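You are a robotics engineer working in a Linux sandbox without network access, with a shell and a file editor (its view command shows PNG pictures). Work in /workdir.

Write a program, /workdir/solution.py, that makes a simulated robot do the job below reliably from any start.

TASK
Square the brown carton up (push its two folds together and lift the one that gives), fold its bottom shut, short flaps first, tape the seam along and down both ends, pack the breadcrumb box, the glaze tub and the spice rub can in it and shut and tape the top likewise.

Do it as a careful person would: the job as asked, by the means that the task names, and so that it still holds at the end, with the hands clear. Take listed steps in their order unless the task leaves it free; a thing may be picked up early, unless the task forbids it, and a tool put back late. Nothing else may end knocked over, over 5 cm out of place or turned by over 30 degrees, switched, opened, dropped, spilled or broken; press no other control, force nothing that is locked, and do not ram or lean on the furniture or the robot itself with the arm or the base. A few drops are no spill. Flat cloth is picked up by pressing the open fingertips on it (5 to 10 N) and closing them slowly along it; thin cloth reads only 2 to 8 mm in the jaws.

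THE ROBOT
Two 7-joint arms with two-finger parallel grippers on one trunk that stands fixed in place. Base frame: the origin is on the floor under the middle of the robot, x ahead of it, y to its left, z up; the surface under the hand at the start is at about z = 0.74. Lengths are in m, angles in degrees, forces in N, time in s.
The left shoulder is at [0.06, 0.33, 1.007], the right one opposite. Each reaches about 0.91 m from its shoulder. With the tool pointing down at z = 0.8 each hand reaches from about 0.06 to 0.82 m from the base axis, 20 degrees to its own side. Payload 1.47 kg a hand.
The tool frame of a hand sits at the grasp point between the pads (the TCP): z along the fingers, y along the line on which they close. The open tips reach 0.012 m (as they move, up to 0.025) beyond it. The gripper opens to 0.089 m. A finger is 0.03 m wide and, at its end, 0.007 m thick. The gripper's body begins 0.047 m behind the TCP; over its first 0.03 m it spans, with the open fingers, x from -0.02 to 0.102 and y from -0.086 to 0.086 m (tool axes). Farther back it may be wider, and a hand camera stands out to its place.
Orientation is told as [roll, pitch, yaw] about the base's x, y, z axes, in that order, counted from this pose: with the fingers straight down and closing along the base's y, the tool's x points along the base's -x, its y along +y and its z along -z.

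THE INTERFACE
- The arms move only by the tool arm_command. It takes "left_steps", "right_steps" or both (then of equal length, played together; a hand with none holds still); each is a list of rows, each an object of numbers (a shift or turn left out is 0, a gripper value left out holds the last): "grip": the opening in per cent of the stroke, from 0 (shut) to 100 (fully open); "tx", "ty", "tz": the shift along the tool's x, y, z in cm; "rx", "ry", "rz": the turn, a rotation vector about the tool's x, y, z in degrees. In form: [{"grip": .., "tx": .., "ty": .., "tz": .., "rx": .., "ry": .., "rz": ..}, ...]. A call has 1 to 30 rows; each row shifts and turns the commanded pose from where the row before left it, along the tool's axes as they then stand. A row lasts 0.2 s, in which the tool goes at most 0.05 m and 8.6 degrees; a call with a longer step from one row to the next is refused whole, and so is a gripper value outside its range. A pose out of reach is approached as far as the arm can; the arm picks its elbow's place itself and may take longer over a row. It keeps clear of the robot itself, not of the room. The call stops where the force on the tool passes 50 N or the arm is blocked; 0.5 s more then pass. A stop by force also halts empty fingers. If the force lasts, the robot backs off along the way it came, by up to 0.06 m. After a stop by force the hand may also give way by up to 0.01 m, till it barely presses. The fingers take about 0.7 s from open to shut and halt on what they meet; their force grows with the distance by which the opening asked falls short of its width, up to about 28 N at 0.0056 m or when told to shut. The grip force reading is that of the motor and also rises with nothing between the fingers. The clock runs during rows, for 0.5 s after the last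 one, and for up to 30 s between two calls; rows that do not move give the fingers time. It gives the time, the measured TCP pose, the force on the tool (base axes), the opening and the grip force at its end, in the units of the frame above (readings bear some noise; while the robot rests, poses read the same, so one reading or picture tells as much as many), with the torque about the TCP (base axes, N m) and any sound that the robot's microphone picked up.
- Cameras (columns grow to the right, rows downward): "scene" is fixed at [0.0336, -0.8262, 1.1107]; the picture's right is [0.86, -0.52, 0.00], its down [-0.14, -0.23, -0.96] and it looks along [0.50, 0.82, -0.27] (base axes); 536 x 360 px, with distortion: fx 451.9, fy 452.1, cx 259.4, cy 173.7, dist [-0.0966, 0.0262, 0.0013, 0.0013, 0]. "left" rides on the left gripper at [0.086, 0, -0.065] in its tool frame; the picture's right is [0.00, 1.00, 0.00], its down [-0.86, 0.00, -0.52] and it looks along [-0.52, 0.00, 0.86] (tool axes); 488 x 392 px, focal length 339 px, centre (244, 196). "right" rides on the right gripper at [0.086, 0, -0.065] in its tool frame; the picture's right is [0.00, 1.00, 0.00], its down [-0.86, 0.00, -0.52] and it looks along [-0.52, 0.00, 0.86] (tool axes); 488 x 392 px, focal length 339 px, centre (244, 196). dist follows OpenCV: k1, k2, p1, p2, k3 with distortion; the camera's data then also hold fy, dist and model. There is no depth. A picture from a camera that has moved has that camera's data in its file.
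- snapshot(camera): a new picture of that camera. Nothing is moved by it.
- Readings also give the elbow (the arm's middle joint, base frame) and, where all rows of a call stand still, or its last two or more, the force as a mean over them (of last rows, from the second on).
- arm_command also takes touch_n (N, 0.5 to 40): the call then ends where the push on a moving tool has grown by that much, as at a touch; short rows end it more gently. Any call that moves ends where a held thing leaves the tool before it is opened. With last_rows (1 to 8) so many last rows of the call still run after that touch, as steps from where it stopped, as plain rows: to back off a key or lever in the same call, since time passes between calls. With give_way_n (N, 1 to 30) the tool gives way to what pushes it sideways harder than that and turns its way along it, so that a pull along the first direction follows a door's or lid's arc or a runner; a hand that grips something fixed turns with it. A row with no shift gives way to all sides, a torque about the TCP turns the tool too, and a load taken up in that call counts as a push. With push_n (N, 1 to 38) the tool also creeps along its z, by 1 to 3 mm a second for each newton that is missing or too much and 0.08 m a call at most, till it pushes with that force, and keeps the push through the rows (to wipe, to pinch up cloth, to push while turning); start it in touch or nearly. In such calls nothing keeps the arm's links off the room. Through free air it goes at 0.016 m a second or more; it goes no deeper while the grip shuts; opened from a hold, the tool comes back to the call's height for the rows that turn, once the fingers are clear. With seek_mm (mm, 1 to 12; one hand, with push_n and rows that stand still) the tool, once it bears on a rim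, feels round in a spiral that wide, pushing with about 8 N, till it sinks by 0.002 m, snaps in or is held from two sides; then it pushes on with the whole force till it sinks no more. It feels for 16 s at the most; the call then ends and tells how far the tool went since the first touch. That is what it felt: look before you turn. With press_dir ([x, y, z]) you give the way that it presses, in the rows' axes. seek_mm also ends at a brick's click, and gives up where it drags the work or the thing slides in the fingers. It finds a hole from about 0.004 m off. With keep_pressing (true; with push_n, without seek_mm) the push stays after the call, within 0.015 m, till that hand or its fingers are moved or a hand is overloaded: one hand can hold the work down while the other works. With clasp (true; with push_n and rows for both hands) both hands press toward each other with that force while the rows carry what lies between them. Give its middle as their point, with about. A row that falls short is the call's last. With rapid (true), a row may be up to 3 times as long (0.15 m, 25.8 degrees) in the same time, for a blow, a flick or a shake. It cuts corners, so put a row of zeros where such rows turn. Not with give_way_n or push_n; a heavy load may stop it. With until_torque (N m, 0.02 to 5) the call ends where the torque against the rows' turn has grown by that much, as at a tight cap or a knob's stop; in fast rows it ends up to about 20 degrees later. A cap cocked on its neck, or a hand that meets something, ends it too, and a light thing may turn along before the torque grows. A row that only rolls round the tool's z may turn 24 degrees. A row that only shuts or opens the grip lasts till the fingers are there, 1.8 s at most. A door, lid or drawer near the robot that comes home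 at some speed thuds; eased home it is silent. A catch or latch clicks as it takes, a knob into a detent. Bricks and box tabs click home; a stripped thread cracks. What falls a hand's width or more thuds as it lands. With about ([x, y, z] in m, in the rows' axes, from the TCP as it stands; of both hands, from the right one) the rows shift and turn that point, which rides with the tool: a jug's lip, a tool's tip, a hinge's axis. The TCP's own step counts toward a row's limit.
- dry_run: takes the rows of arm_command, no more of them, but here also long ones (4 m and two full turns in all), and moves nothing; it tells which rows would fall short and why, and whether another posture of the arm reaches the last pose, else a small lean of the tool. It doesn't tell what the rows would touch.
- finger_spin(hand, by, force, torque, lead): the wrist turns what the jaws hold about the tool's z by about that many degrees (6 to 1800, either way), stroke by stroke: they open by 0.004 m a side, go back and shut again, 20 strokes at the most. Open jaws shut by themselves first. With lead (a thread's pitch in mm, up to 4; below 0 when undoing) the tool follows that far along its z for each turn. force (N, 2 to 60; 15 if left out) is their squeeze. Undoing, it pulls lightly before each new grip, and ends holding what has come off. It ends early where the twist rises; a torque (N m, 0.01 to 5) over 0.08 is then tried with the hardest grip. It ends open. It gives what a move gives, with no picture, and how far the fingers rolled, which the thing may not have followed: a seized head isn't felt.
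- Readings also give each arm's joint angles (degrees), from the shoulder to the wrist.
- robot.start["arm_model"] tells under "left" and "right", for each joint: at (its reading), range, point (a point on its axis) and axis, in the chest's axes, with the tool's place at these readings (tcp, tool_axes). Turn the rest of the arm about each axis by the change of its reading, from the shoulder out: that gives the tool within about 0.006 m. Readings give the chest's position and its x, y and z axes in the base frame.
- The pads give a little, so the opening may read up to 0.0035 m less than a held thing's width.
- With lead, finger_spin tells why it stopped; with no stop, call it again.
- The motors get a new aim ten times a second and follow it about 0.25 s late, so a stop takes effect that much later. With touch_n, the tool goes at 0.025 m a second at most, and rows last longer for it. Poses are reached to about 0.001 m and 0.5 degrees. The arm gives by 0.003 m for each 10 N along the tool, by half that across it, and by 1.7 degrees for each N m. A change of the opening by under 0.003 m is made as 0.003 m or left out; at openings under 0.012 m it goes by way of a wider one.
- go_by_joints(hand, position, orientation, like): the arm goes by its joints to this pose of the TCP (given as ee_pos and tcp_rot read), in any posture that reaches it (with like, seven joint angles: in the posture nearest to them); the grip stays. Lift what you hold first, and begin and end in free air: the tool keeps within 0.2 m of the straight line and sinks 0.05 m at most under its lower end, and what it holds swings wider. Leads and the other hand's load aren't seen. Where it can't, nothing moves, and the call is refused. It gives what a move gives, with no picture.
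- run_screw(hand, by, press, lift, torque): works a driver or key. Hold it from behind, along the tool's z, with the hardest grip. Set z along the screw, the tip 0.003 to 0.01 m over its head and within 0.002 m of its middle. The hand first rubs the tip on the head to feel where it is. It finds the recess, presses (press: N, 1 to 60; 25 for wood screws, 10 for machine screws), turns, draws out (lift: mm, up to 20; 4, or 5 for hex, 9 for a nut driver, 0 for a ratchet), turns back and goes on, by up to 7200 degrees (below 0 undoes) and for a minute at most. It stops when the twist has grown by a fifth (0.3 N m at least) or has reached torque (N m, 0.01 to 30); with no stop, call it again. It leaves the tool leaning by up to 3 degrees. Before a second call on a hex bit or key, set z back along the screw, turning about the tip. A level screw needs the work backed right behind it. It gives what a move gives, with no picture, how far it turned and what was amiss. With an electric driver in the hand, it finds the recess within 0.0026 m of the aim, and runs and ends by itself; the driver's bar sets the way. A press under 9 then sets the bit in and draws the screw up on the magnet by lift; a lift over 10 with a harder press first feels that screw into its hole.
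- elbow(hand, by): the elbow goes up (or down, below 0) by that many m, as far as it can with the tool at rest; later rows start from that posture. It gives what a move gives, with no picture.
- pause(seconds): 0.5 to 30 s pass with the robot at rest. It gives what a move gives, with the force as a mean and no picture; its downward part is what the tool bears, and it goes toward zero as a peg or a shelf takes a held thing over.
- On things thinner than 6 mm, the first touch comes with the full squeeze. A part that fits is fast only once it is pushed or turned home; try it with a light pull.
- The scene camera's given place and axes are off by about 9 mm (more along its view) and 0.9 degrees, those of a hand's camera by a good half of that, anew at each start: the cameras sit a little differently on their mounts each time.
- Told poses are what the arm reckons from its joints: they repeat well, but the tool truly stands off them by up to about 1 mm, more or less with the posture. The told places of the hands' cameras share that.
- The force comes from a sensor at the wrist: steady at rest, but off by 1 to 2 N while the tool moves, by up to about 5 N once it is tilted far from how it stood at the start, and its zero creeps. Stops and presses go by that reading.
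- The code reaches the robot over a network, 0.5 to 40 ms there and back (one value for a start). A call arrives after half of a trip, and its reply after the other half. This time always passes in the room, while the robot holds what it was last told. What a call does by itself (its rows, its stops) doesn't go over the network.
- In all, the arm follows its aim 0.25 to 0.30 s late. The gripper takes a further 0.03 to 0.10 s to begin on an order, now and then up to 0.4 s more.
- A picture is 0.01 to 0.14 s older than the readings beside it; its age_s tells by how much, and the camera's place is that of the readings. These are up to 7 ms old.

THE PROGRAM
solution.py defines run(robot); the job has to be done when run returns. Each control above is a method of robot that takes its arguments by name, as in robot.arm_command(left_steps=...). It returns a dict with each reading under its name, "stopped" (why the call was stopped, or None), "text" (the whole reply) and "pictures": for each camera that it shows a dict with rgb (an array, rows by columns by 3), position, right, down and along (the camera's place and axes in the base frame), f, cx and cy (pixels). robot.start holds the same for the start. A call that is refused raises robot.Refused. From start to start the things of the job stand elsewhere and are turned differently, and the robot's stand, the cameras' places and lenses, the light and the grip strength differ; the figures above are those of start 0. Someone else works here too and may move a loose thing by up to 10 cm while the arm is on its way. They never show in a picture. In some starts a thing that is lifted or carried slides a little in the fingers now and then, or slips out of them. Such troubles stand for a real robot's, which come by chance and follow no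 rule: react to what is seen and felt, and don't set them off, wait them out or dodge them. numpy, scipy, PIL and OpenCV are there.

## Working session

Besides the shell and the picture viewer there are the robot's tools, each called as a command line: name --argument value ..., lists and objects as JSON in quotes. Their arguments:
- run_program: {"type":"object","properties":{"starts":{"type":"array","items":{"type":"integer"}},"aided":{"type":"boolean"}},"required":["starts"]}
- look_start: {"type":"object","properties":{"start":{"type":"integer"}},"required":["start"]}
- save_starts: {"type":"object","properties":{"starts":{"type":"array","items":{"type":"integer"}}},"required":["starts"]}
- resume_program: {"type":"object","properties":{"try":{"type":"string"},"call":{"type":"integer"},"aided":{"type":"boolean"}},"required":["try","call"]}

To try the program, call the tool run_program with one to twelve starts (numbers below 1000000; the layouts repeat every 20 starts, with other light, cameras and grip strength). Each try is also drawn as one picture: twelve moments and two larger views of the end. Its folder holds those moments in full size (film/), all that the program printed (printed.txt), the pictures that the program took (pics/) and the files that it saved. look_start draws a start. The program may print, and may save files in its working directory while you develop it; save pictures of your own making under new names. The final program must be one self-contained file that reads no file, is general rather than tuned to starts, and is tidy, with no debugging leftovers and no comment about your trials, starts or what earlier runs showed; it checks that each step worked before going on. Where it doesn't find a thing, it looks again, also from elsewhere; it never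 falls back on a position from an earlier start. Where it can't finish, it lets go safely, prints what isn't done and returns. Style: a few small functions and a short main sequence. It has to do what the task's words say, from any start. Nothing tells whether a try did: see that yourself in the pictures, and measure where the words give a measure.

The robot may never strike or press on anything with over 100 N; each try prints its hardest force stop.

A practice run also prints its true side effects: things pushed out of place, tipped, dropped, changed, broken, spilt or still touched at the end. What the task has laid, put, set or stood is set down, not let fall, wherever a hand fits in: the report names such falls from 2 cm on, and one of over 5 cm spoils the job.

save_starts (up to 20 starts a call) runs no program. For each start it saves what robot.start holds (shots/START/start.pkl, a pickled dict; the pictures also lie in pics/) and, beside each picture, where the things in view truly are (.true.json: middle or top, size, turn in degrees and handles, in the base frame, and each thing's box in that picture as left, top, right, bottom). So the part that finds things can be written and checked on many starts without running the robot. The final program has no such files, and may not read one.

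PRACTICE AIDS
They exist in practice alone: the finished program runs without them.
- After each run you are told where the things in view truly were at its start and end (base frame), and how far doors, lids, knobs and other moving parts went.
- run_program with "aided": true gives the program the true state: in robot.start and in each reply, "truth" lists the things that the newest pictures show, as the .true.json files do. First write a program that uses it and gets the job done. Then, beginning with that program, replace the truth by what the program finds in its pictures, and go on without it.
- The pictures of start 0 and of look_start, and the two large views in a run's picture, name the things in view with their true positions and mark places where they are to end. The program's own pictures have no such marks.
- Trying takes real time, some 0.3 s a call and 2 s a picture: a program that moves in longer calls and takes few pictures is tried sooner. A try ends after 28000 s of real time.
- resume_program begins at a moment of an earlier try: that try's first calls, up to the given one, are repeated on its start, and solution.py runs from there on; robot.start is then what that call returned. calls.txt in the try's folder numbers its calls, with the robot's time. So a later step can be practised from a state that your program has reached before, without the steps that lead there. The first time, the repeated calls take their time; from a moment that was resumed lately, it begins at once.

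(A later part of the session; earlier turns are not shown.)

```bash
cd /workdir; cat src/3_camera.py src/4_vision.py src/5_scene.py
```

```text
# ---------------------------------------------------------------- cameras

CAMERA_PLACE = vec(0.086, 0, -0.065)
CAMERA_AXES = np.column_stack([Y, unit(vec(-0.8566, 0, -0.516)), unit(vec(-0.516, 0, 0.8566))])


def eye_pose(eye, target, heading):
    """The tool pose whose camera looks from eye at target, the picture's top toward a heading."""
    along, up = unit(target - eye), toward(X, Y, heading)
    down = -unit(up - along * (up @ along))
    return tool_at(eye, np.column_stack([np.cross(down, along), down, along]) @ CAMERA_AXES.T, CAMERA_PLACE)


class View:
    """A hand camera's picture, with the camera's place corrected for its mount."""

    def __init__(self, hand, picture, mount):
        self.hand, self.picture = hand, picture
        self.rgb = np.asarray(picture["rgb"])
        self.f, self.centre = picture["f"], vec(picture["cx"], picture["cy"])
        self.masks = {}
        self.remount(mount)

    def remount(self, mount):
        told = np.array([self.picture[key] for key in ("right", "down", "along")])
        self.position = self.picture["position"] + mount[:3] @ told
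        self.axes = Rotation.from_rotvec(mount[3:]).as_matrix().T @ told

    def project(self, points):
        local = (points - self.position) @ self.axes.T
        return self.f * local[..., :2] / np.maximum(local[..., 2:], 0.02) + self.centre - 0.5

    def rays(self, pixels):
        flat = (np.asarray(pixels) + 0.5 - self.centre) / self.f
        return np.column_stack([flat, np.ones(len(flat))]) @ self.axes

    def on_level(self, pixels, z):
        rays = self.rays(pixels)
        return self.position + rays * ((z - self.position[2]) / np.minimum(rays[:, 2], -0.05))[:, None]


def match_features(views):
    """Pixels that show the same spot, for every pair of views."""
    sift, matcher = cv2.SIFT_create(contrastThreshold=0.02), cv2.BFMatcher()
    found = []
    for view in views:
        grey = cv2.cvtColor(view.rgb, cv2.COLOR_RGB2GRAY)
        points, marks = sift.detectAndCompute(cv2.normalize(grey, None, 0, 255, cv2.NORM_MINMAX), None)
        if len(points) > 10:
            found.append((view, np.array([point.pt for point in points]) - 0.25, marks))
    pairs = []
    for (a, spots_a, marks_a), (b, spots_b, marks_b) in itertools.combinations(found, 2):
        good = [m for m, n in matcher.knnMatch(marks_a, marks_b, k=2) if m.distance < 0.75 * n.distance]
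        if len(good) > 8 and np.linalg.norm(a.position - b.position) > 0.04:
            pairs.append((a, b, spots_a[[m.queryIdx for m in good]], spots_b[[m.trainIdx for m in good]]))
    return pairs


def triangulate(a, b, pixels_a, pixels_b):
    """Where the rays of two views meet, and by how many pixels they miss each other."""
    u, v, base = a.rays(pixels_a), b.rays(pixels_b), b.position - a.position
    normal = np.cross(u, v)
    size = np.maximum(np.linalg.norm(normal, axis=1), 1e-6)
    s = np.sum(np.cross(base, v) * normal, axis=1) / size ** 2
    t = np.sum(np.cross(base, u) * normal, axis=1) / size ** 2
    miss = a.f * (normal @ base) / size / np.hypot(s, t)
    return (a.position + u * s[:, None] + b.position + v * t[:, None]) / 2, miss


def calibrate(views):
    """Finds how each camera sits on its mount; also gives the spots that the views agree on."""
    spread = np.tile([0.005, 0.005, 0.012, 0.01, 0.01, 0.01], 2)

    def misses(values, pairs):
        for view in views:
            view.remount((values * spread).reshape(2, 6)[HANDS.index(view.hand)])
        return np.concatenate([triangulate(*pair)[1] / 0.3 for pair in pairs] + [values])

    def sound(pair, limit):
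        points, miss = triangulate(*pair)
        keep = (np.abs(miss) < limit) & (points[:, 2] > TABLE - 0.06) & (points[:, 2] < TABLE + 0.3)
        return (*pair[:2], pair[2][keep], pair[3][keep])

    values, pairs = np.zeros(12), match_features(views)
    for limit in (25, 4, 1.2):
        kept = [sound(pair, limit) for pair in pairs]
        values = least_squares(misses, values, args=(kept,), loss="soft_l1").x
        misses(values, kept)
    for hand in HANDS:
        if sum(len(pair[2]) for pair in kept if hand in (pair[0].hand, pair[1].hand)) < 40:
            raise Trouble(f"the {hand} camera saw too little to be calibrated")
    return dict(zip(HANDS, (values * spread).reshape(2, 6))), np.vstack([triangulate(*pair)[0] for pair in kept])


# ---------------------------------------------------------------- shapes and finding them

HALF_LONG, HALF_WIDE = 0.109, 0.0788        # outer faces of the squared carton
LONG_HINGE, SHORT_HINGE = 0.051, 0.047      # the flaps' creases, from the middle of the walls
FLAP, CARD = 0.076, 0.0035
OPEN, SHUT = (0, 0), (90, 90)               # angles of the short and the long flaps of one end


class Shape(NamedTuple):
    """How a thing looks."""
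    name: str
    colour: str
    period: int         # the turn after which it looks the same
    solids: list        # convex parts that show the colour
    foot: object = None  # of a body under them that may show it or bear a label


class Place(NamedTuple):
    x: float
    y: float
    heading: float

    @property
    def along(self):
        return toward(X, Y, self.heading)

    @property
    def across(self):
        return toward(X, Y, self.heading + 90)

    def point(self, along=0.0, across=0.0, z=0.0):
        return vec(self.x, self.y, z) + along * self.along + across * self.across

    def facing(self, heading):
        """The same place, told from the end that points nearer to a heading."""
        return self._replace(heading=heading + (self.heading - heading + 90) % 180 - 90)

    def distance(self, other):
        """How far a point 0.1 m from the middle moves between two places, at most."""
        return np.hypot(self.x - other.x, self.y - other.y) + 0.1 * np.radians(abs(self.heading - other.heading))


def block(xs, ys, zs):
    return np.array(list(itertools.product(xs, ys, zs)), float)


def disc(x, y, z, radius):
    return np.array([vec(x, y, z) + radius * toward(X, Y, angle) for angle in range(0, 360, 15)])


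def carton_shape(upper, lower, height, stance=np.eye(3), shear=0):
    """The squared carton: its flaps' angles at both ends, the height of its middle and how it is tipped."""
    solids = []
    walls = ((X, HALF_LONG, 0.075, SHORT_HINGE), (Y, HALF_WIDE, 0.107, LONG_HINGE))
    for (kind, (axis, half, width, hinge)), side in itertools.product(enumerate(walls), (1, -1)):
        out = side * axis
        along, middle = np.cross(Z, out), out * (half - CARD / 2)
        card = (-CARD / 2, CARD / 2)
        solids.append(middle + block((-width, width), card, (-hinge, hinge)) @ [along, out, Z])
        for end, angle in ((Z, upper[kind]), (-Z, lower[kind])):
            axes = [along, toward(out, end, angle), toward(end, -out, angle)]
            solids.append(middle + end * hinge + block((0.003 - width, width - 0.003), card, (0, FLAP)) @ axes)
    skew = np.eye(3) + np.tan(np.radians(shear)) * np.outer(X, Y)
    period = 180 if upper == lower or stance[2, 2] > 0.5 else 360
    return Shape("carton", "brown", period, [solid @ (stance @ skew).T + Z * height for solid in solids])


FLAT = Shape("carton", "brown", 180, [block((-0.181, 0.181), (-0.05, 0.05), (TABLE, TABLE + 0.008)),
                                      block((-0.178, 0.178), (-0.126, 0.126), (TABLE, TABLE + 0.009))])
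GUN = Shape("tape gun", "red", 360, [disc(0.037, 0.0105, TABLE + 0.054, 0.034),
                                     block((-0.154, -0.024), (-0.028, -0.006), (TABLE + 0.015, TABLE + 0.043))])
BOX = Shape("breadcrumb box", "yellow", 180, [block((-0.0475, 0.0475), (-0.026, 0.026), (TABLE, TABLE + 0.04))])
TUB = Shape("glaze tub", "red", 15, [disc(0, 0, TABLE + 0.043, 0.027)], disc(0, 0, TABLE, 0.021))
CAN = Shape("spice rub can", "green", 15, [disc(0, 0, TABLE + 0.036, 0.026)], disc(0, 0, TABLE, 0.026))
GOODS = (BOX, TUB, CAN)


def tints(view):
    """Red over green and green over blue as logarithms, zero for grey, and the brightness."""
    picture = cv2.GaussianBlur(view.rgb.astype(np.float32), (0, 0), 0.8) + 4
    red, green, blue = np.log(picture).transpose(2, 0, 1)
    a, b, light = red - green, green - blue, picture.mean(axis=2)
    grey = (light > 70) & (light < 245) & (np.abs(a - 0.02) < 0.12) & (np.abs(b - 0.06) < 0.14)
    if grey.mean() < 0.02:
        return a, b, light
    return a - np.median(a[grey]), b - np.median(b[grey]), light


def blobs(mask, least):
    outlines = cv2.findContours(mask.astype(np.uint8), cv2.RETR_EXTERNAL, cv2.CHAIN_APPROX_SIMPLE)[0]
    return [outline for outline in outlines if cv2.contourArea(outline) > least]


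def colour_map(view, colour):
    """1 where a view shows the colour, -1 where it does not and 0 where the fingers or a glare hide it."""
    if colour not in view.masks:
        a, b, light = tints(view)
        if colour == "brown":
            mask = (a + b > 0.22) & (a > 0.04) & (a - b < 0.25) & (b - a < 0.33) & (light > 22)
        else:
            tinted = {"red": (a > 0.3) & (a - b > 0.28), "green": (a < -0.11) & (b > -0.03),
                      "yellow": b - np.maximum(a, 0) > np.interp(light, (150, 220), (0.2, 0.07))}[colour] & (light > 35)
            mask = np.zeros(light.shape, np.uint8)
            for outline in blobs(cv2.morphologyEx(tinted.astype(np.uint8), cv2.MORPH_CLOSE, np.ones((5, 5))), 40):
                solid = cv2.contourArea(outline) > 0.5 * cv2.contourArea(cv2.convexHull(outline))
                cv2.fillPoly(mask, [cv2.convexHull(outline) if solid or colour != "red" else outline], 1)
        _, parts = cv2.connectedComponents(((light < 80) & (mask == 0)).astype(np.uint8))
        fingers = np.isin(parts, parts[-1][parts[-1] > 0])
        fingers[:len(parts) // 2] = False
        hidden = cv2.dilate(fingers.astype(np.uint8), np.ones((5, 5))) | (light > 225) & (mask == 0)
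        view.masks[colour] = cv2.GaussianBlur(np.float32(np.where(hidden, 0, 2.0 * mask - 1)), (0, 0), 1.5)
    return view.masks[colour]


def silhouette(view, shape, place):
    """2 where the shape's colour must show in a view and 1 where it may."""
    canvas = np.zeros(view.rgb.shape[:2], np.uint8)
    axes = np.array([place.along, place.across, Z])
    body = [] if shape.foot is None else [(np.vstack([shape.foot, *shape.solids]), 1)]
    for solid, value in body + [(solid, 2) for solid in shape.solids]:
        corners = view.project(solid @ axes + place.point())
        cv2.fillConvexPoly(canvas, cv2.convexHull(np.int32(corners * 16)), value, shift=4)
    return canvas


def overlap(views, shape, place):
    """Pixels of the right colour less those of a wrong one; a view that misses the thing counts little."""
    total = 0
    for view in views:
        colours, mask = colour_map(view, shape.colour), silhouette(view, shape, place)
        score = float(colours[mask == 2].sum() + np.maximum(colours[mask == 1], 0).sum() / 2)
        total += max(score, score / 8)
    return total


def likeness(views, shape, place):
    """Near 1 where the shape's silhouette is filled with its colour and the rim round it is not."""
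    inside, rim = [], []
    for view in views:
        colours, mask = colour_map(view, shape.colour), silhouette(view, shape, place)
        near, far = (cv2.dilate(mask, np.ones((size, size))) > 0 for size in (5, 15))
        inside.append(colours[mask == 2])
        rim.append(-colours[far > near])
    means = [part.sum() / (np.abs(part).sum() + 100) for part in map(np.concatenate, (inside, rim))]
    return sum(means) / 2


def refine(views, shape, guess):
    scale = vec(0.01, 0.01, 4 * (shape.period > 15))
    result = minimize(lambda d: 3 * d @ d - overlap(views, shape, Place(*(guess + d * scale))), np.zeros(3),
                      method="Nelder-Mead",
                      options=dict(initial_simplex=np.vstack([np.zeros(3), np.eye(3)]), xatol=0.03, fatol=np.inf))
    return Place(*(guess + result.x * scale))


def guesses(views, shape, heading):
    """Places that put the shape on a blob of its colour, turned the way that covers most."""
    anchors = [np.mean(solid, axis=0) for solid in (shape.solids if shape is GUN else [np.vstack(shape.solids)])]
    size = np.prod(np.sort(np.ptp(np.vstack(shape.solids), axis=0))[1:])
    level, spots = anchors[0][2], []
    for view in views:
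        least = 0.08 * size * (view.f / (view.position[2] - level + 0.1)) ** 2
        for outline in blobs(colour_map(view, shape.colour) > 0.5, least):
            moments = cv2.moments(outline)
            spot = view.on_level([vec(moments["m10"], moments["m01"]) / moments["m00"]], level)[0]
            if 0.15 < spot[0] < 0.85 and abs(spot[1]) < 0.65 and all(np.linalg.norm(spot - s) > 0.025 for s in spots):
                spots.append(spot)
    headings = heading + np.arange(-shape.period / 2, shape.period / 2, 15)
    return [max((Place(*(spot - turn(Z, h) @ anchor)[:2], h) for h in headings for anchor in anchors),
                key=lambda place: overlap(views, shape, place)) for spot in spots]


def best_fit(views, shapes, starts):
    """The shape and the place that explain the views best, as (likeness, shape, place)."""
    places = [(shape, refine(views, shape, refine(views, shape, start))) for shape in shapes for start in starts]
    return max([(likeness(views, *fit), *fit) for fit in places], key=lambda fit: fit[0], default=(0, None, None))

# ---------------------------------------------------------------- what is on the table

OUTLOOKS = {"left": [((0.45, 0.12, 1.25), (0.62, -0.05), -80), ((0.42, 0.16, 1.25), (0.46, 0.14), 0),
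                     ((0.45, 0.22, 1.2), (0.58, -0.08), 60)],
            "right": [((0.45, -0.26, 1.25), (0.62, -0.15), 80), ((0.42, -0.3, 1.25), (0.46, -0.28), 0),
                      ((0.45, -0.36, 1.2), (0.58, -0.1), -60)]}
FOOTPRINTS = {GUN.name: [(0.04, 0.01, 0.064), (-0.05, -0.017, 0.02), (-0.12, -0.017, 0.02), (0.13, -0.04, 0.03)],
              BOX.name: [(along, 0, 0.03) for along in (-0.024, 0, 0.024)],
              TUB.name: [(0, 0, 0.027)], CAN.name: [(0, 0, 0.026)]}
LEAFLET_LEAN = 0.58


def leaflet_foot(spots):
    """The line x = a * y + b where the leaning leaflet stands, from the spots seen above the things."""
    x, y, z = spots[spots[:, 2] > TABLE + 0.07].T
    if len(x) < 20:
        return vec(0, 1)
    foot = x - LEAFLET_LEAN * (z - TABLE)
    line = vec(0, np.median(foot))
    for scale in (0.03, 0.005):
        line = least_squares(lambda line: np.polyval(line, y) - foot, line, loss="cauchy", f_scale=scale).x
    return line


def table_end(view):
    """The y of the first sharp fall in brightness toward the left, where the table meets the wall."""
    ys = np.arange(0.44, 0.68, 0.002)
    pixels = view.project(np.array([[(x, y, TABLE) for x in np.arange(0.36, 0.6, 0.005)] for y in ys]))
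    light = cv2.remap(tints(view)[2], pixels.astype(np.float32), None, cv2.INTER_LINEAR, borderMode=cv2.BORDER_REPLICATE)
    fall = np.median(np.log(light[:-5] / light[5:]), axis=1)
    return ys[np.argmax(fall > 0.6 * max(fall.max(), 0.08)) + 4]


class Scene:
    """Where the things were last seen, and the room that they leave."""

    def __init__(self, hands):
        self.hands = hands
        self.mounts = dict.fromkeys(HANDS, np.zeros(6))
        self.places = {FLAT.name: Place(0.45, -0.1, -90), GUN.name: Place(0.5, -0.4, 0)}
        self.places.update({good.name: Place(0.45, 0.2, 0) for good in GOODS})
        self.leaflet = None

    def view(self, hand):
        return View(hand, self.hands.robot.snapshot(camera=hand)["pictures"][hand], self.mounts[hand])

    def views_from(self, outlooks):
        views = []
        for hand in self.hands.free:
            self.hands.withdraw()
            for eye, target, heading in outlooks[hand]:
                pose = eye_pose(vec(*eye), vec(*target, TABLE), heading)
                self.hands.swing(hand, [pose, aside(hand, pose)])
                views.append(self.view(hand))
        return views

    def survey(self):
        pictures, left = self.hands.robot.start["pictures"], self.hands.arms["left"]
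        for hand, y in (("right", -0.28), ("left", 0.18)):
            self.hands.swing(hand, [Pose(vec(0.47, y, 1.13), frame(-Z, -Y))])
        views = [self.view("left")] + [View(hand, pictures[hand], self.mounts[hand]) for hand in HANDS]
        views += self.views_from(OUTLOOKS)
        self.mounts, spots = calibrate(views)
        left.wall = max(left.wall, table_end(views[0]))
        self.leaflet = leaflet_foot(spots)
        for shape in (FLAT, GUN, *GOODS):
            if not self.identify(views, [shape]):
                self.find(shape)

    def identify(self, views, shapes):
        """Notes where the views show a thing, and gives the one of its shapes that it has."""
        known = self.places[shapes[0].name]
        fit, shape, place = best_fit(views, shapes, [known])
        if fit < 0.9:
            gun_hub = self.places[GUN.name].point(0.04)
            for candidate in shapes:
                starts = [start for start in guesses(views, candidate, known.heading)
                          if candidate is not TUB or np.linalg.norm(start.point() - gun_hub) > 0.06]
                fit, shape, place = max((fit, shape, place), best_fit(views, [candidate], starts), key=lambda f: f[0])
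        if fit > 0.75:
            self.places[shape.name] = place
            return shape

    def find(self, *shapes):
        """Looks at where a thing was, then round it, then all over the table."""
        x, y, _ = self.places[shapes[0].name]
        near = {hand: [((x - 0.04, np.clip(y + SIDE[hand] * 0.2, -0.4, 0.2), 1.26), (x + 0.02, y), 60 * SIDE[hand])]
                for hand in HANDS}
        for outlooks in (near, OUTLOOKS):
            shape = self.identify(self.views_from(outlooks), shapes)
            if shape:
                return shape
        raise Trouble(f"the {shapes[0].name} was not found")

    def approach(self, shape, plan, height, grip):
        """Brings hands over the start of the paths planned for a thing's place, and looks if it is still there."""
        earlier = None
        for _ in range(4):
            known = self.places[shape.name]
            paths = {hand: [path[0].at_height(height)] + path for hand, path in plan(known).items()}
            self.hands.ready(paths, grip)
            self.hands.clear = height
            fit, _, place = best_fit([self.view(hand) for hand in paths], [shape], [known])
            if fit > 0.88 and place.distance(known) < 0.012:
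                self.places[shape.name] = Place(*np.mean([place, known], axis=0))
            if fit > 0.55 and place.distance(known) < 0.015 or earlier and earlier.distance(known) < 0.006:
                return self.places[shape.name]
            earlier = known
            self.find(shape)
        raise Trouble(f"the {shape.name} does not stay where it was seen")

    def room(self, point):
        """The distance from a point on the table to the nearest thing other than the carton."""
        gaps = [np.linalg.norm(point - self.places[name].point(along, across)) - radius
                for name, discs in FOOTPRINTS.items() if name in self.places for along, across, radius in discs]
        return min(*gaps, np.polyval(self.leaflet, point[1]) - point[0])

    def roomiest(self, places, wanted):
        """The first of some places at which points (along, across) have the room wanted, else the best."""
        return max(places, key=lambda place: min(0, *(self.room(place.point(u, v)) - room for u, v, room in wanted)))

    def spots(self, gap, farthest, heading):
        """Places at a distance before the leaflet, which keeps them off the table's edge."""
        ys = sorted(np.arange(-0.06, -0.225, -0.01), key=lambda y: abs(y + 0.112))
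        spots = [(min(farthest, np.polyval(self.leaflet, y) - gap), y) for y in ys]
        return [Place(x, y, heading(x, y)) for x, y in spots]

    def squaring_spot(self):
        wanted = [(u, v, 0.01) for u in (-0.22, -0.18, -0.14, 0.11) for v in (-0.03, 0.03)]
        wanted += [(u, v, 0.02) for u in (-0.11, 0.11) for v in (-0.12, -0.06, 0.06, 0.12)]
        return self.roomiest(self.spots(0.22, 0.52, lambda x, y: -90), wanted)

    def folding_spot(self):
        """Where the carton has a short flap toward each hand and leaves room to pick up the goods."""
        wanted = [(u, v, room) for u, room in ((-0.11, 0.085), (0.11, 0.02)) for v in (-0.08, 0, 0.08)]
        return self.roomiest(self.spots(0.24, 0.49, lambda x, y: -90), wanted)

    def taping_spot(self):
        """Where the carton's seam runs past the right shoulder and the tape gun fits behind it."""
        places = self.spots(0.21, 0.495, lambda x, y: -167 - 90 * (x - 0.44) + 100 * (y + 0.11))
        return self.roomiest(places, [(0, 0, 0.165)])
```

```bash
cd /workdir; cat src/6_paths.py
```

```text
# ---------------------------------------------------------------- paths of the hands

LONG_WALL, SHORT_WALL = 0.21, 0.15                  # from crease to crease
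ON_FLAPS = TABLE + LONG_HINGE + FLAP - 0.001        # height of the walls' middle, standing on open flaps
ON_BOTTOM = TABLE + LONG_HINGE + CARD / 2           # the same on the shut bottom
GUN_GRIP = vec(-0.036, -0.017, TABLE + 0.029)       # where the handle is held, in the gun's frame
ROLLER = vec(0.177, 0.034, 0)                       # the roller's axis in the frame of the holding tool
ROLLER_RADIUS = 0.012


def pinch_poses(place, angle, slope, gap):
    """Shut fingertips on the two folds, with the walls at an angle and the lower long wall sloping."""
    u, steep = place.along, angle - slope
    down = toward(u, -Z, slope)
    diagonal = LONG_WALL * down + SHORT_WALL * toward(u, Z, steep)
    left = place.point(z=TABLE + 0.005 + LONG_WALL * np.sin(np.radians(slope))) - u * (diagonal @ u) / 2
    out = unit(diagonal) * (gap + 0.001 + 0.001 * ramp(angle, 0, 90))
    tilts = max(min(2 * slope, 30), steep - 48), -np.clip(min(angle - 5, 88 - steep), 0, 15)
    overlaps = 0.0035 + 0.006 * ramp(angle, 35, 75), 0.0035 + 0.004 * ramp(angle, 0, 3)
    return {hand: tool_at(fold, frame(toward(-Z, u, tilt), place.across), vec(0, 0.007 * SIDE[hand], TIP - overlap))
            for hand, fold, tilt, overlap in zip(HANDS, (left - out, left + diagonal + out), tilts, overlaps)}


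def squaring_paths(start, end, gap):
    """Opens the flat carton between its folds, bends it past square and lays it on a long wall."""
    def level(angle):
        opposite, beside = SHORT_WALL * toward(Y, X, angle)[:2]
        return (np.degrees(np.arctan2(opposite, LONG_WALL + beside)) - 5) * ramp(angle, 25, 60)

    states = [(angle, level(angle)) for angle in [1, 3, 5, 7, *range(10, 137, 3), 137]]
    turning = np.array([states[-1], (128, 28), (116, 11), (106, 6), (95, 6)])
    states += [tuple(a + (b - a) * k) for a, b in zip(turning, turning[1:]) for k in np.linspace(0.2, 1, 5)]
    poses, peak = [], 0
    for angle, slope in states:
        peak = max(peak, angle)
        share = vec(ramp(peak, 30, 90), ramp(peak, 50, 130), ramp(peak, 50, 120))
        place = Place(*(start + np.subtract(end, start) * share))
        poses.append(pinch_poses(place, angle, slope, gap - 0.003 * ramp(peak, 30, 10)))
    return by_hand(poses)


def by_hand(poses):
    return {hand: [pose[hand] for pose in poses] for hand in poses[0]}


def part(paths, start, stop=None):
    return {hand: path[start:stop] for hand, path in paths.items()}


def tipping(start, end, heights, lift):
    """Poses of the carton's middle while its near end is tipped up and it goes from place to place."""
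    motions = []
    for k in np.linspace(0, 1, 16):
        place = Place(*(start + np.subtract(end, start) * vec(k, k, ramp(k, 0.2, 1))))
        z = TABLE + lift + toward(X, Y, 90 * k)[:2] @ (np.array(heights) - TABLE)
        motions.append(Pose(place.point(z=z), turn(Z, place.heading) @ turn(X, -90 * k)))
    return [motions[0].at_height(heights[0])] + motions + [motions[-1].at_height(heights[1])]


def carried(motions, grasp):
    """The poses of a hand that rides with a body, grasp being its pose at the first motion."""
    first = motions[0]
    offset, R = first.R.T @ (grasp.p - first.p), first.R.T @ grasp.R
    return [Pose(motion.p + motion.R @ offset, motion.R @ R) for motion in motions]


def clasp_grasp(place, hand, half_width, z, pitch):
    """Two fingertips against one of the carton's side walls."""
    inward = place.along * SIDE[hand]
    R = frame(toward(toward(-Z, place.across, pitch), inward, 46), -inward)
    return tool_at(place.point(z=z) - inward * half_width, R, vec(-FINGER, 0, 0.019))


def fold_pose(hinge, inward, angle, radius, lean, face=1):
    """A shut fingertip on a flap's outer (face 1) or inner face (-1), the hand leaning outward."""
    R = frame(toward(-Z, inward, lean), -inward)
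    normal = face * toward(-inward, Z, angle)
    tip = hinge + radius * toward(Z, inward, angle) + normal * (0.002 + FINGER * abs(R[:, 0] @ normal))
    return tool_at(tip, R, vec(0, 0, TIP))


def sweep(start, end, step=6):
    return np.linspace(start, end, int(abs(end - start) / step) + 2)


def flap_paths(inward, middle, half, start, stop, lean, face=1):
    """Each hand on one of two facing flaps; inward is the way that the left hand's flap folds."""
    paths = {}
    for hand in HANDS:
        way = inward * SIDE[hand]
        paths[hand] = [fold_pose(middle - way * (half - CARD / 2), way, angle, 0.052, lean, face)
                       for angle in sweep(start, stop)]
    return paths


def long_flap_paths(place, height, start, stop, lean, face=1):
    return flap_paths(place.across, place.point(z=height + LONG_HINGE), HALF_WIDE, start, stop, lean, face)


def backing_paths(place, height):
    """Each hand's finger comes to rest inside a long wall, by its crease."""
    return {hand: [fold_pose(place.point(0, SIDE[hand] * (gap - HALF_WIDE + CARD / 2), height + LONG_HINGE),
                             place.across * SIDE[hand], 0, -0.003, 0, -1) for gap in (0.01, 0.01, 0)] for hand in HANDS}


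def edge_flap_path(place, height, hand, angles):
    """Folds a long flap by bearing down on its top edge, which keeps the carton from sliding, then on its face."""
    inward, roll = place.across * SIDE[hand], 30 * (hand == "left")
    hinge = place.point(z=height + LONG_HINGE) - inward * (HALF_WIDE - CARD / 2)
    poses = []
    for angle in angles:
        on_face = fold_pose(hinge, inward, angle, 0.052, 38)
        on_edge = tool_at(hinge + FLAP * toward(Z, inward, angle) - Z * 0.002, on_face.R, vec(0, 0, TIP))
        poses.append(Pose(on_edge.blend(on_face, ramp(angle, 20, 66)).p, on_face.R @ turn(Z, roll)))
    return poses


def seam_pose(place, top):
    """Two fingertips on the shut long flaps, one on each side of the seam near its end."""
    return tool_at(place.point(0.075, z=top), frame(toward(-Z, -place.along, 26), place.along), vec(0, 0, 0.02))


def steadying_pose(place, top):
    """Two fingertips on the left long flap, out of the way of the tape gun."""
    R = frame(toward(-Z, place.across, 40), -place.across)
    return tool_at(place.point(-0.02, -0.052, top), R, vec(FINGER, 0, 0.019))


def gun_grasp(place):
    return Pose(place.point(*GUN_GRIP), frame(-Z, place.along))


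def gun_pose(place, along, z, elevation):
    """Holds the gun over the seam with its roller at a spot and the handle raised from the way it goes."""
    R = frame(np.cross(place.along, Z), -toward(place.along, Z, elevation))
    return tool_at(place.point(along, z=z), R, ROLLER)


def taping_legs(place, top):
    """The gun's way as named legs: the roller comes from the right, runs up the far wall, along and down."""
    wall = HALF_LONG + ROLLER_RADIUS
    legs = {"come": [(-wall - 0.014, 0.06, 95), (-wall - 0.014, -0.055, 95)],
            "up": [(-wall, -0.008, 95), (-wall - 0.003, 0, 95)],
            "over": [(-0.113, 0.008, 95), (-0.104, 0.011, 95)],
            "half": [(-0.03, 0.012, 90)],
            "on": [(0.03, 0.012, 75), (0.1, 0.012, 48)],
            "round": [(0.112, 0.012, 47), (0.124, 0.008, 46), (0.129, -0.002, 45), (0.129, -0.014, 45)],
            "down": [(wall, -0.06, 45), (wall, -0.06, 55)],
            "leave": [(wall + 0.03, -0.06, 58), (wall + 0.04, 0.07, 58)]}
    poses = {name: [gun_pose(place, along, top + z, elevation) for along, z, elevation in leg]
             for name, leg in legs.items()}
    beside = gun_pose(place, -0.08, max(top + 0.06, 0.93), 80).moved(place.across * 0.2)
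    poses["come"].insert(0, beside)
    poses["leave"].append(beside)
    return poses


def packing_path(good, place, heading, goal):
    """From a good's top over the flaps into the carton; the hand is tilted so that it fits in there.

    The headings are those of the hand's camera."""
    poses, start = [], place._replace(heading=heading)
    for k in np.linspace(0, 1, 8):
        spot = Place(*(start + np.subtract(goal, start) * k))
        R = frame(toward(-Z, spot.along, 14 if good is BOX else -12), spot.along)
        poses.append(tool_at(spot.point(z=good.solids[0][:, 2].max() - 0.012), R, vec(0, 0, 0.02)))
    return [poses[0], *(pose.moved(Z * 0.2) for pose in poses), poses[-1].moved(Z * 0.02)]
```

```bash
cd /workdir; cat src/7_steps.py src/8_main.py
```

```text
# ---------------------------------------------------------------- steps

LYING = carton_shape(OPEN, OPEN, TABLE + HALF_WIDE, turn(X, 90))
ON_END = carton_shape(OPEN, SHUT, TABLE + HALF_LONG, np.column_stack([Z, -X, -Y]))


class End(NamedTuple):
    """One end of the carton while it is uppermost."""
    name: str
    lower: tuple        # the flaps at the other end
    height: float       # of the walls' middle
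    peak: float         # how far its short flaps can be bent

    def shape(self, short=0, long=0):
        return carton_shape((short, long), self.lower, self.height)

    @property
    def top(self):
        return self.height + LONG_HINGE + CARD / 2

    @property
    def clear(self):
        """A height at which the fingers pass over its upright flaps."""
        return self.top + 0.125


BOTTOM = End("bottom", OPEN, ON_FLAPS, 137)
TOP = End("top", SHUT, ON_BOTTOM, 128)
SET, ROOF, SPREAD = 75, 50, -27     # where flaps spring back to: folded short, folded long and spread long ones


def make_room(scene):
    """Slides the flat carton on the table if something stands too near one of its folds."""
    def plan(place):
        moves = sorted(itertools.product(np.arange(-0.08, 0.05, 0.02), (-0.02, 0, 0.02), range(-16, 17, 8)),
                       key=lambda move: np.linalg.norm(np.multiply(move, (1, 1, 0.003))))
        wanted = [(u, v, -0.005) for u in np.linspace(-0.18, 0.18, 7) for v in np.linspace(-0.126, 0.126, 7)]
        goal = scene.roomiest([Place(*np.add(place, move)) for move in moves],
                              wanted + [(u, v, 0.034) for u in (-0.181, 0.181) for v in (-0.015, 0.015)])
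        return {hand: [Pose(spot.point(-0.1 * SIDE[hand], z=TABLE + TIP + 0.02), frame(-Z, spot.across))
                       for spot in (place, goal)] for hand in HANDS}

    hands, (start, goal) = scene.hands, plan(scene.places[FLAT.name])["left"]
    if np.linalg.norm(goal.p - start.p) < 0.001:
        return
    paths = plan(scene.approach(FLAT, plan, TABLE + 0.12, grip=0))
    hands.move({hand: path[:1] for hand, path in paths.items()})
    for hand in HANDS:
        hands.press(hand, -Z, 5, 0.022)
    hands.move({hand: [path[1].at_height(hands.aim[hand].p[2])] for hand, path in paths.items()}, step=0.008)
    scene.find(FLAT)


def square(scene):
    """Pinches the flat carton between its folds, opens it and bends it till it stays square."""
    hands = scene.hands
    make_room(scene)
    end = scene.squaring_spot()
    start = scene.approach(FLAT, lambda place: squaring_paths(place, end, 0.007), TABLE + 0.12, grip=0)
    hands.move(by_hand([pinch_poses(start, 0, 0, 0.007)]), step=0.015)
    free = hands.force("right") - hands.force("left")
    for gap in np.arange(0.002, -0.0045, -0.001):
        hands.move(by_hand([pinch_poses(start, 0, 0, gap)]), step=0.004)
        pinch = (hands.force("right") - hands.force("left") - free) @ start.along / 2
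        if pinch > 6:
            break
    if pinch < 2:
        raise Missed("the carton's folds were not felt")
    paths = squaring_paths(start, end, 0)
    hands.move(part(paths, 0, -20), step=0.02)
    hands.wait(5)
    hands.move(part(paths, -20), step=0.02)
    hands.move({"left": [hands.aim["left"].moved(-end.along * 0.02)],
                "right": [hands.aim["right"].moved(end.along * 0.03 + Z * 0.015)]}, step=0.006)
    hands.clear = TABLE + 0.21
    scene.places[FLAT.name] = end
    if scene.find(LYING, FLAT) is not LYING:
        raise Missed("the carton did not open")


def tumble(scene, before, start, goal, half_width, heights, pitches):
    """Clasps the carton between both hands and tips its near end up; start tells its place as they face it."""
    hands = scene.hands

    def paths(place, gap):
        motions = tipping(start(place), goal, heights, 0.02)
        z = max(heights[0], TABLE + 0.1)
        return {hand: carried(motions, clasp_grasp(start(place), hand, half_width + gap, z, pitch))
                for hand, pitch in zip(HANDS, pitches)}

    place = scene.approach(before, lambda place: paths(place, 0.025), heights[0] + 0.13, grip=55)
    hands.move(part(paths(place, 0.025), 0, 1))
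    free = hands.force("right") - hands.force("left")
    for gap in (0.006, *np.arange(0.003, -0.007, -0.0015)):
        hands.move(part(paths(place, gap), 0, 1), step=0.006)
        if (hands.force("right") - hands.force("left") - free) @ start(place).along > 4:
            break
    else:
        raise Missed("the carton's walls were not felt")
    hands.move(part(paths(place, gap), 1), step=0.03, clasp=True, push_n=5)
    hands.move(part(paths(place, 0.03), -1), step=0.008)
    hands.clear = heights[1] + 0.13
    scene.places[before.name] = goal


def stand_up(scene):
    tumble(scene, LYING, lambda place: place, scene.folding_spot(), HALF_LONG, (TABLE + HALF_WIDE, ON_FLAPS), (40, 40))
    if scene.find(BOTTOM.shape(), LYING) is LYING:
        raise Missed("the carton did not stand up")


def lay_over(scene):
    spot = scene.taping_spot()
    goal = Place(spot.x + 0.04, max(spot.y - 0.025, -0.15), -90)
    tumble(scene, BOTTOM.shape(*SHUT), lambda place: place._replace(heading=place.heading + 90), goal,
           HALF_WIDE, (ON_FLAPS, TABLE + HALF_LONG), (24, 42))
    scene.find(ON_END)


def carry(hands, path):
    """Takes the carton by a flap at the first pose of a path and sets it down at the last."""
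    hands.move({"right": [backed(path[0], 0.04)]})
    hands.move({"right": path[:1]}, step=0.015)
    hands.take("right", 0.0005, 0.008)
    hands.move({"right": path[:-1]}, step=0.025)
    hands.move({"right": path[-1:]}, step=0.006)


def let_flap_go(hands):
    hands.release("right", 40)
    hands.move({"right": [backed(hands.aim["right"], 0.05)]}, step=0.025)


def open_upward(scene):
    """Stands the carton on its bottom by one long flap."""
    hands, goal = scene.hands, scene.folding_spot()

    def path(place):
        motions = tipping(place, goal._replace(heading=goal.heading - 90), (TABLE + HALF_LONG, ON_BOTTOM), 0.02)
        spot = place.point(CARD / 2 - HALF_WIDE, -0.112, TABLE + HALF_LONG + 0.025)
        return carried(motions, Pose(spot, frame(toward(-Z, place.across, 43), Z)))

    place = scene.approach(ON_END, lambda place: {"right": [backed(path(place)[0], 0.08)] + path(place)},
                           TABLE + 0.26, grip=40)
    carry(hands, path(place))
    let_flap_go(hands)
    scene.places[ON_END.name] = goal
    if scene.find(TOP.shape(), ON_END) is ON_END:
        raise Missed("the carton did not stand up")


def bend(hands, paths, seconds):
    """Bends flaps along paths, holds them while their creases set and lets them spring back."""
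    hands.move(part(paths, 0, 1))
    free = {hand: hands.force(hand) for hand in HANDS}
    hands.move(paths, step=0.02)
    felt = min(np.linalg.norm(hands.force(hand) - free[hand]) for hand in HANDS)
    hands.wait(seconds)
    hands.move({hand: path[::-1][:len(path) * 2 // 3 + 1] for hand, path in paths.items()}, step=0.02)
    if felt < 1.5:
        raise Missed("a flap was not felt")


def spread_long_flaps(scene):
    """Bends the top's long flaps outward to let a hand in, while a finger backs the opposite wall."""
    def paths(place, hand):
        return {**backing_paths(place, TOP.height), hand: long_flap_paths(place, TOP.height, 20, -50, 25, -1)[hand]}

    def plan(place):
        return {hand: paths(place, "left")[hand] + paths(place, "right")[hand] for hand in HANDS}

    place = scene.approach(TOP.shape(), plan, TOP.clear, grip=0)
    for hand in HANDS:
        bend(scene.hands, paths(place, hand), 2)
    scene.find(TOP.shape(0, SPREAD))


def raise_long_flaps(scene):
    def plan(place):
        return long_flap_paths(place, TOP.height, SPREAD - 20, 16, 20)

    bend(scene.hands, plan(scene.approach(TOP.shape(0, SPREAD), plan, TOP.clear, grip=0)), 2)


def fold_short_flaps(scene, end):
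    """Folds both at once, so that the carton stays put."""
    def plan(place):
        return flap_paths(place.along, place.point(z=end.height + SHORT_HINGE), HALF_LONG, -20, end.peak, 22)

    bend(scene.hands, plan(scene.approach(end.shape(), plan, end.clear, grip=0)), 3)


def swivel(scene, end):
    """Turns the standing carton by its far long flap so that its seam runs toward the robot."""
    goal, shape = scene.taping_spot(), end.shape(SET)

    def path(place):
        spots = [Place(*(place + np.subtract(goal, place) * k)) for k in np.linspace(0, 1, 12)]
        poses = [Pose(spot.point(0, HALF_WIDE - CARD / 2, end.top + 0.06), frame(-Z, -spot.along)) for spot in spots]
        return poses[:1] + [pose.moved(Z * 0.008) for pose in poses] + poses[-1:]

    scene.find(shape)
    carry(scene.hands, path(scene.approach(shape, lambda place: {"right": path(place)}, end.clear, grip=40)))
    let_flap_go(scene.hands)
    scene.places[shape.name] = goal
    scene.find(shape)


def fold_long_flaps(scene, end):
    """Folds the left long flap while the right hand keeps the short ones down, then the right one."""
    hands, shape = scene.hands, end.shape(SET)

    def plan(place):
        hold = Pose(place.point(0, 0.03, end.height + SHORT_HINGE), frame(-Z, place.across))
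        paths = {hand: edge_flap_path(place, end.height, hand, range(0, 89, 4)) for hand in HANDS}
        paths["right"][:0] = [hold, hold.at_height(end.clear), paths["right"][0].at_height(end.clear)]
        return paths

    paths = plan(scene.approach(shape, plan, end.clear, grip={"left": 0, "right": 100}))
    left, right = paths["left"], paths["right"]
    hands.move({"left": [left[0].moved(Z * 0.02)], "right": [right[0].moved(Z * 0.04)]})
    free = hands.force("left")
    hands.move(part(paths, 0, 1), step=0.008)
    hands.move({"left": left[:17]}, step=0.015)
    hands.move({"right": right[1:2]})
    hands.move({"right": [right[2], right[3].moved(Z * 0.01)]}, grip=0)
    hands.move({"left": left[17:]}, step=0.015)
    hands.press("left", -Z, 10, 0.02, free)
    hands.move({"right": right[3:]}, step=0.015)
    hands.wait(3)
    folded = end.shape(SET, ROOF)
    if scene.find(folded, shape) is not folded:
        raise Missed(f"the long flaps of the {end.name} did not fold")


def pack(scene, good, along, camera):
    """Sets a good into the carton at a spot along it, with the hand's camera at an angle to that way."""
    hands, carton, seen = scene.hands, scene.places[FLAT.name], scene.places[good.name]
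    goal = Place(*carton.point(along)[:2], carton.heading + camera)

    def path(place, heading):
        return packing_path(good, place, place.facing(heading).heading if good is BOX else heading, goal)

    def effort(heading):
        poses = path(seen, heading)
        lens = poses[0].p + poses[0].R @ CAMERA_PLACE - carton.point()
        cramped = abs(lens @ carton.along) < HALF_LONG + 0.035 and abs(lens @ carton.across) < HALF_WIDE + 0.07
        return hands.effort("left", [poses[1]] + poses) + MOST_STRAIN * cramped

    heading = min((360, 270, 430), key=effort)
    poses = path(scene.approach(good, lambda place: {"left": path(place, heading)}, TABLE + 0.13, grip=85), heading)
    hands.move({"left": poses[:1]}, step=0.02)
    hands.take("left", 0.044, 0.058)
    hands.move({"left": poses[1:-1]}, step=0.035)
    hands.move({"left": poses[-1:]}, step=0.02)
    hands.shift("left", -Z * 0.018, step=0.003, touch_n=2.5)
    hands.release("left", 68)
    hands.move({"left": poses[-2:-1]}, step=0.03)
    del scene.places[good.name]


def tape(scene, end):
    """Holds the long flaps shut with the left hand and runs the tape gun up, along and down."""
    hands, roof = scene.hands, end.shape(SET, ROOF)
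    place = scene.approach(roof, lambda place: {"left": [seam_pose(place, end.top)]}, end.top + 0.1, grip=50)
    hands.move({"left": [seam_pose(place, end.top + 0.07)]})
    free = hands.force("left")
    hands.move({"left": [seam_pose(place, end.top + 0.008)]}, step=0.01)
    hands.press("left", -Z, 15, 0.02, free)
    hands.holding_down.add("left")

    legs = taping_legs(place, end.top)
    way = sum(legs.values(), [])
    grasp = gun_grasp(scene.approach(GUN, lambda gun: {"right": [gun_grasp(gun), gun_grasp(gun).at_height(1)] + way},
                                     TABLE + 0.15, grip=50))
    hands.move({"right": [grasp]}, step=0.015)
    hands.take("right", 0.017, 0.027)
    hands.move({"right": [grasp.at_height(1)] + legs["come"][:-1]}, step=0.035)
    hands.move({"right": legs["come"][-1:]}, step=0.02)
    hands.sounds = ""

    def roll(names, push, newtons, reach):
        hands.press("right", push, newtons, reach, free)
        poses = sum((legs[name] for name in names), [])
        depth = (hands.aim["right"].p - poses[0].p) @ push
        hands.move({"right": [pose.moved(push * depth) for pose in poses]}, step=0.006)

    free = hands.force("right")
    roll(["up"], place.along, 7, 0.04)
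    hands.move({"right": legs["over"]}, step=0.003)
    roll(["half"], -Z, 6, 0.012)
    steady = steadying_pose(place, end.top)
    hands.clear = end.top + 0.06
    hands.holding_down.clear()
    hands.ready({"left": [steady.moved(Z * 0.06 - place.across * 0.06), steady]}, grip=60)
    hands.move({"left": [steady.moved(Z * 0.008)]}, step=0.02)
    hands.press("left", -Z, 14, 0.025)
    roll(["on"], -Z, 6, 0.012)
    hands.move({"right": legs["round"]}, step=0.003)
    roll(["down"], -place.along, 7, 0.035)
    hands.move({"right": legs["leave"][:1]}, step=0.01)
    hands.move({"right": legs["leave"][1:] + [grasp.at_height(1), grasp.moved(Z * 0.02)]}, step=0.035)
    hands.move({"right": [grasp.moved(-Z * 0.01)]}, step=0.004, touch_n=4)
    hands.release("right", 50)
    hands.shift("left", Z * 0.05 - place.across * 0.03)
    taped = end.shape(*SHUT)
    if scene.find(taped, roof) is not taped or "rip" not in hands.sounds:
        raise Missed(f"the tape does not hold the {end.name}")


# ---------------------------------------------------------------- the job

JOB = [("look over the table", Scene.survey),
       ("square the carton", square),
       ("stand it bottom up", stand_up),
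       ("fold the bottom's short flaps", fold_short_flaps, BOTTOM),
       ("turn the bottom's seam to the tape gun", swivel, BOTTOM),
       ("fold the bottom's long flaps", fold_long_flaps, BOTTOM),
       ("tape the bottom", tape, BOTTOM),
       ("lay the carton over", lay_over),
       ("stand it top up", open_upward),
       ("spread the top's long flaps", spread_long_flaps),
       ("pack the breadcrumb box", pack, BOX, 0, 270),
       ("pack the glaze tub", pack, TUB, 0.066, 540),
       ("pack the spice rub can", pack, CAN, -0.066, 360),
       ("raise the top's long flaps", raise_long_flaps),
       ("fold the top's short flaps", fold_short_flaps, TOP),
       ("turn the top's seam to the tape gun", swivel, TOP),
       ("fold the top's long flaps", fold_long_flaps, TOP),
       ("tape the top", tape, TOP)]


def run(robot):
    scene = Scene(Hands(robot))
    for done, (name, step, *arguments) in enumerate(JOB):
        try:
            step(scene, *arguments)
        except (Trouble, robot.Refused) as trouble:
            print(f"Could not {name}: {trouble}. Not done: {', '.join(job[0] for job in JOB[done:])}.")
            break
    scene.hands.withdraw()
```

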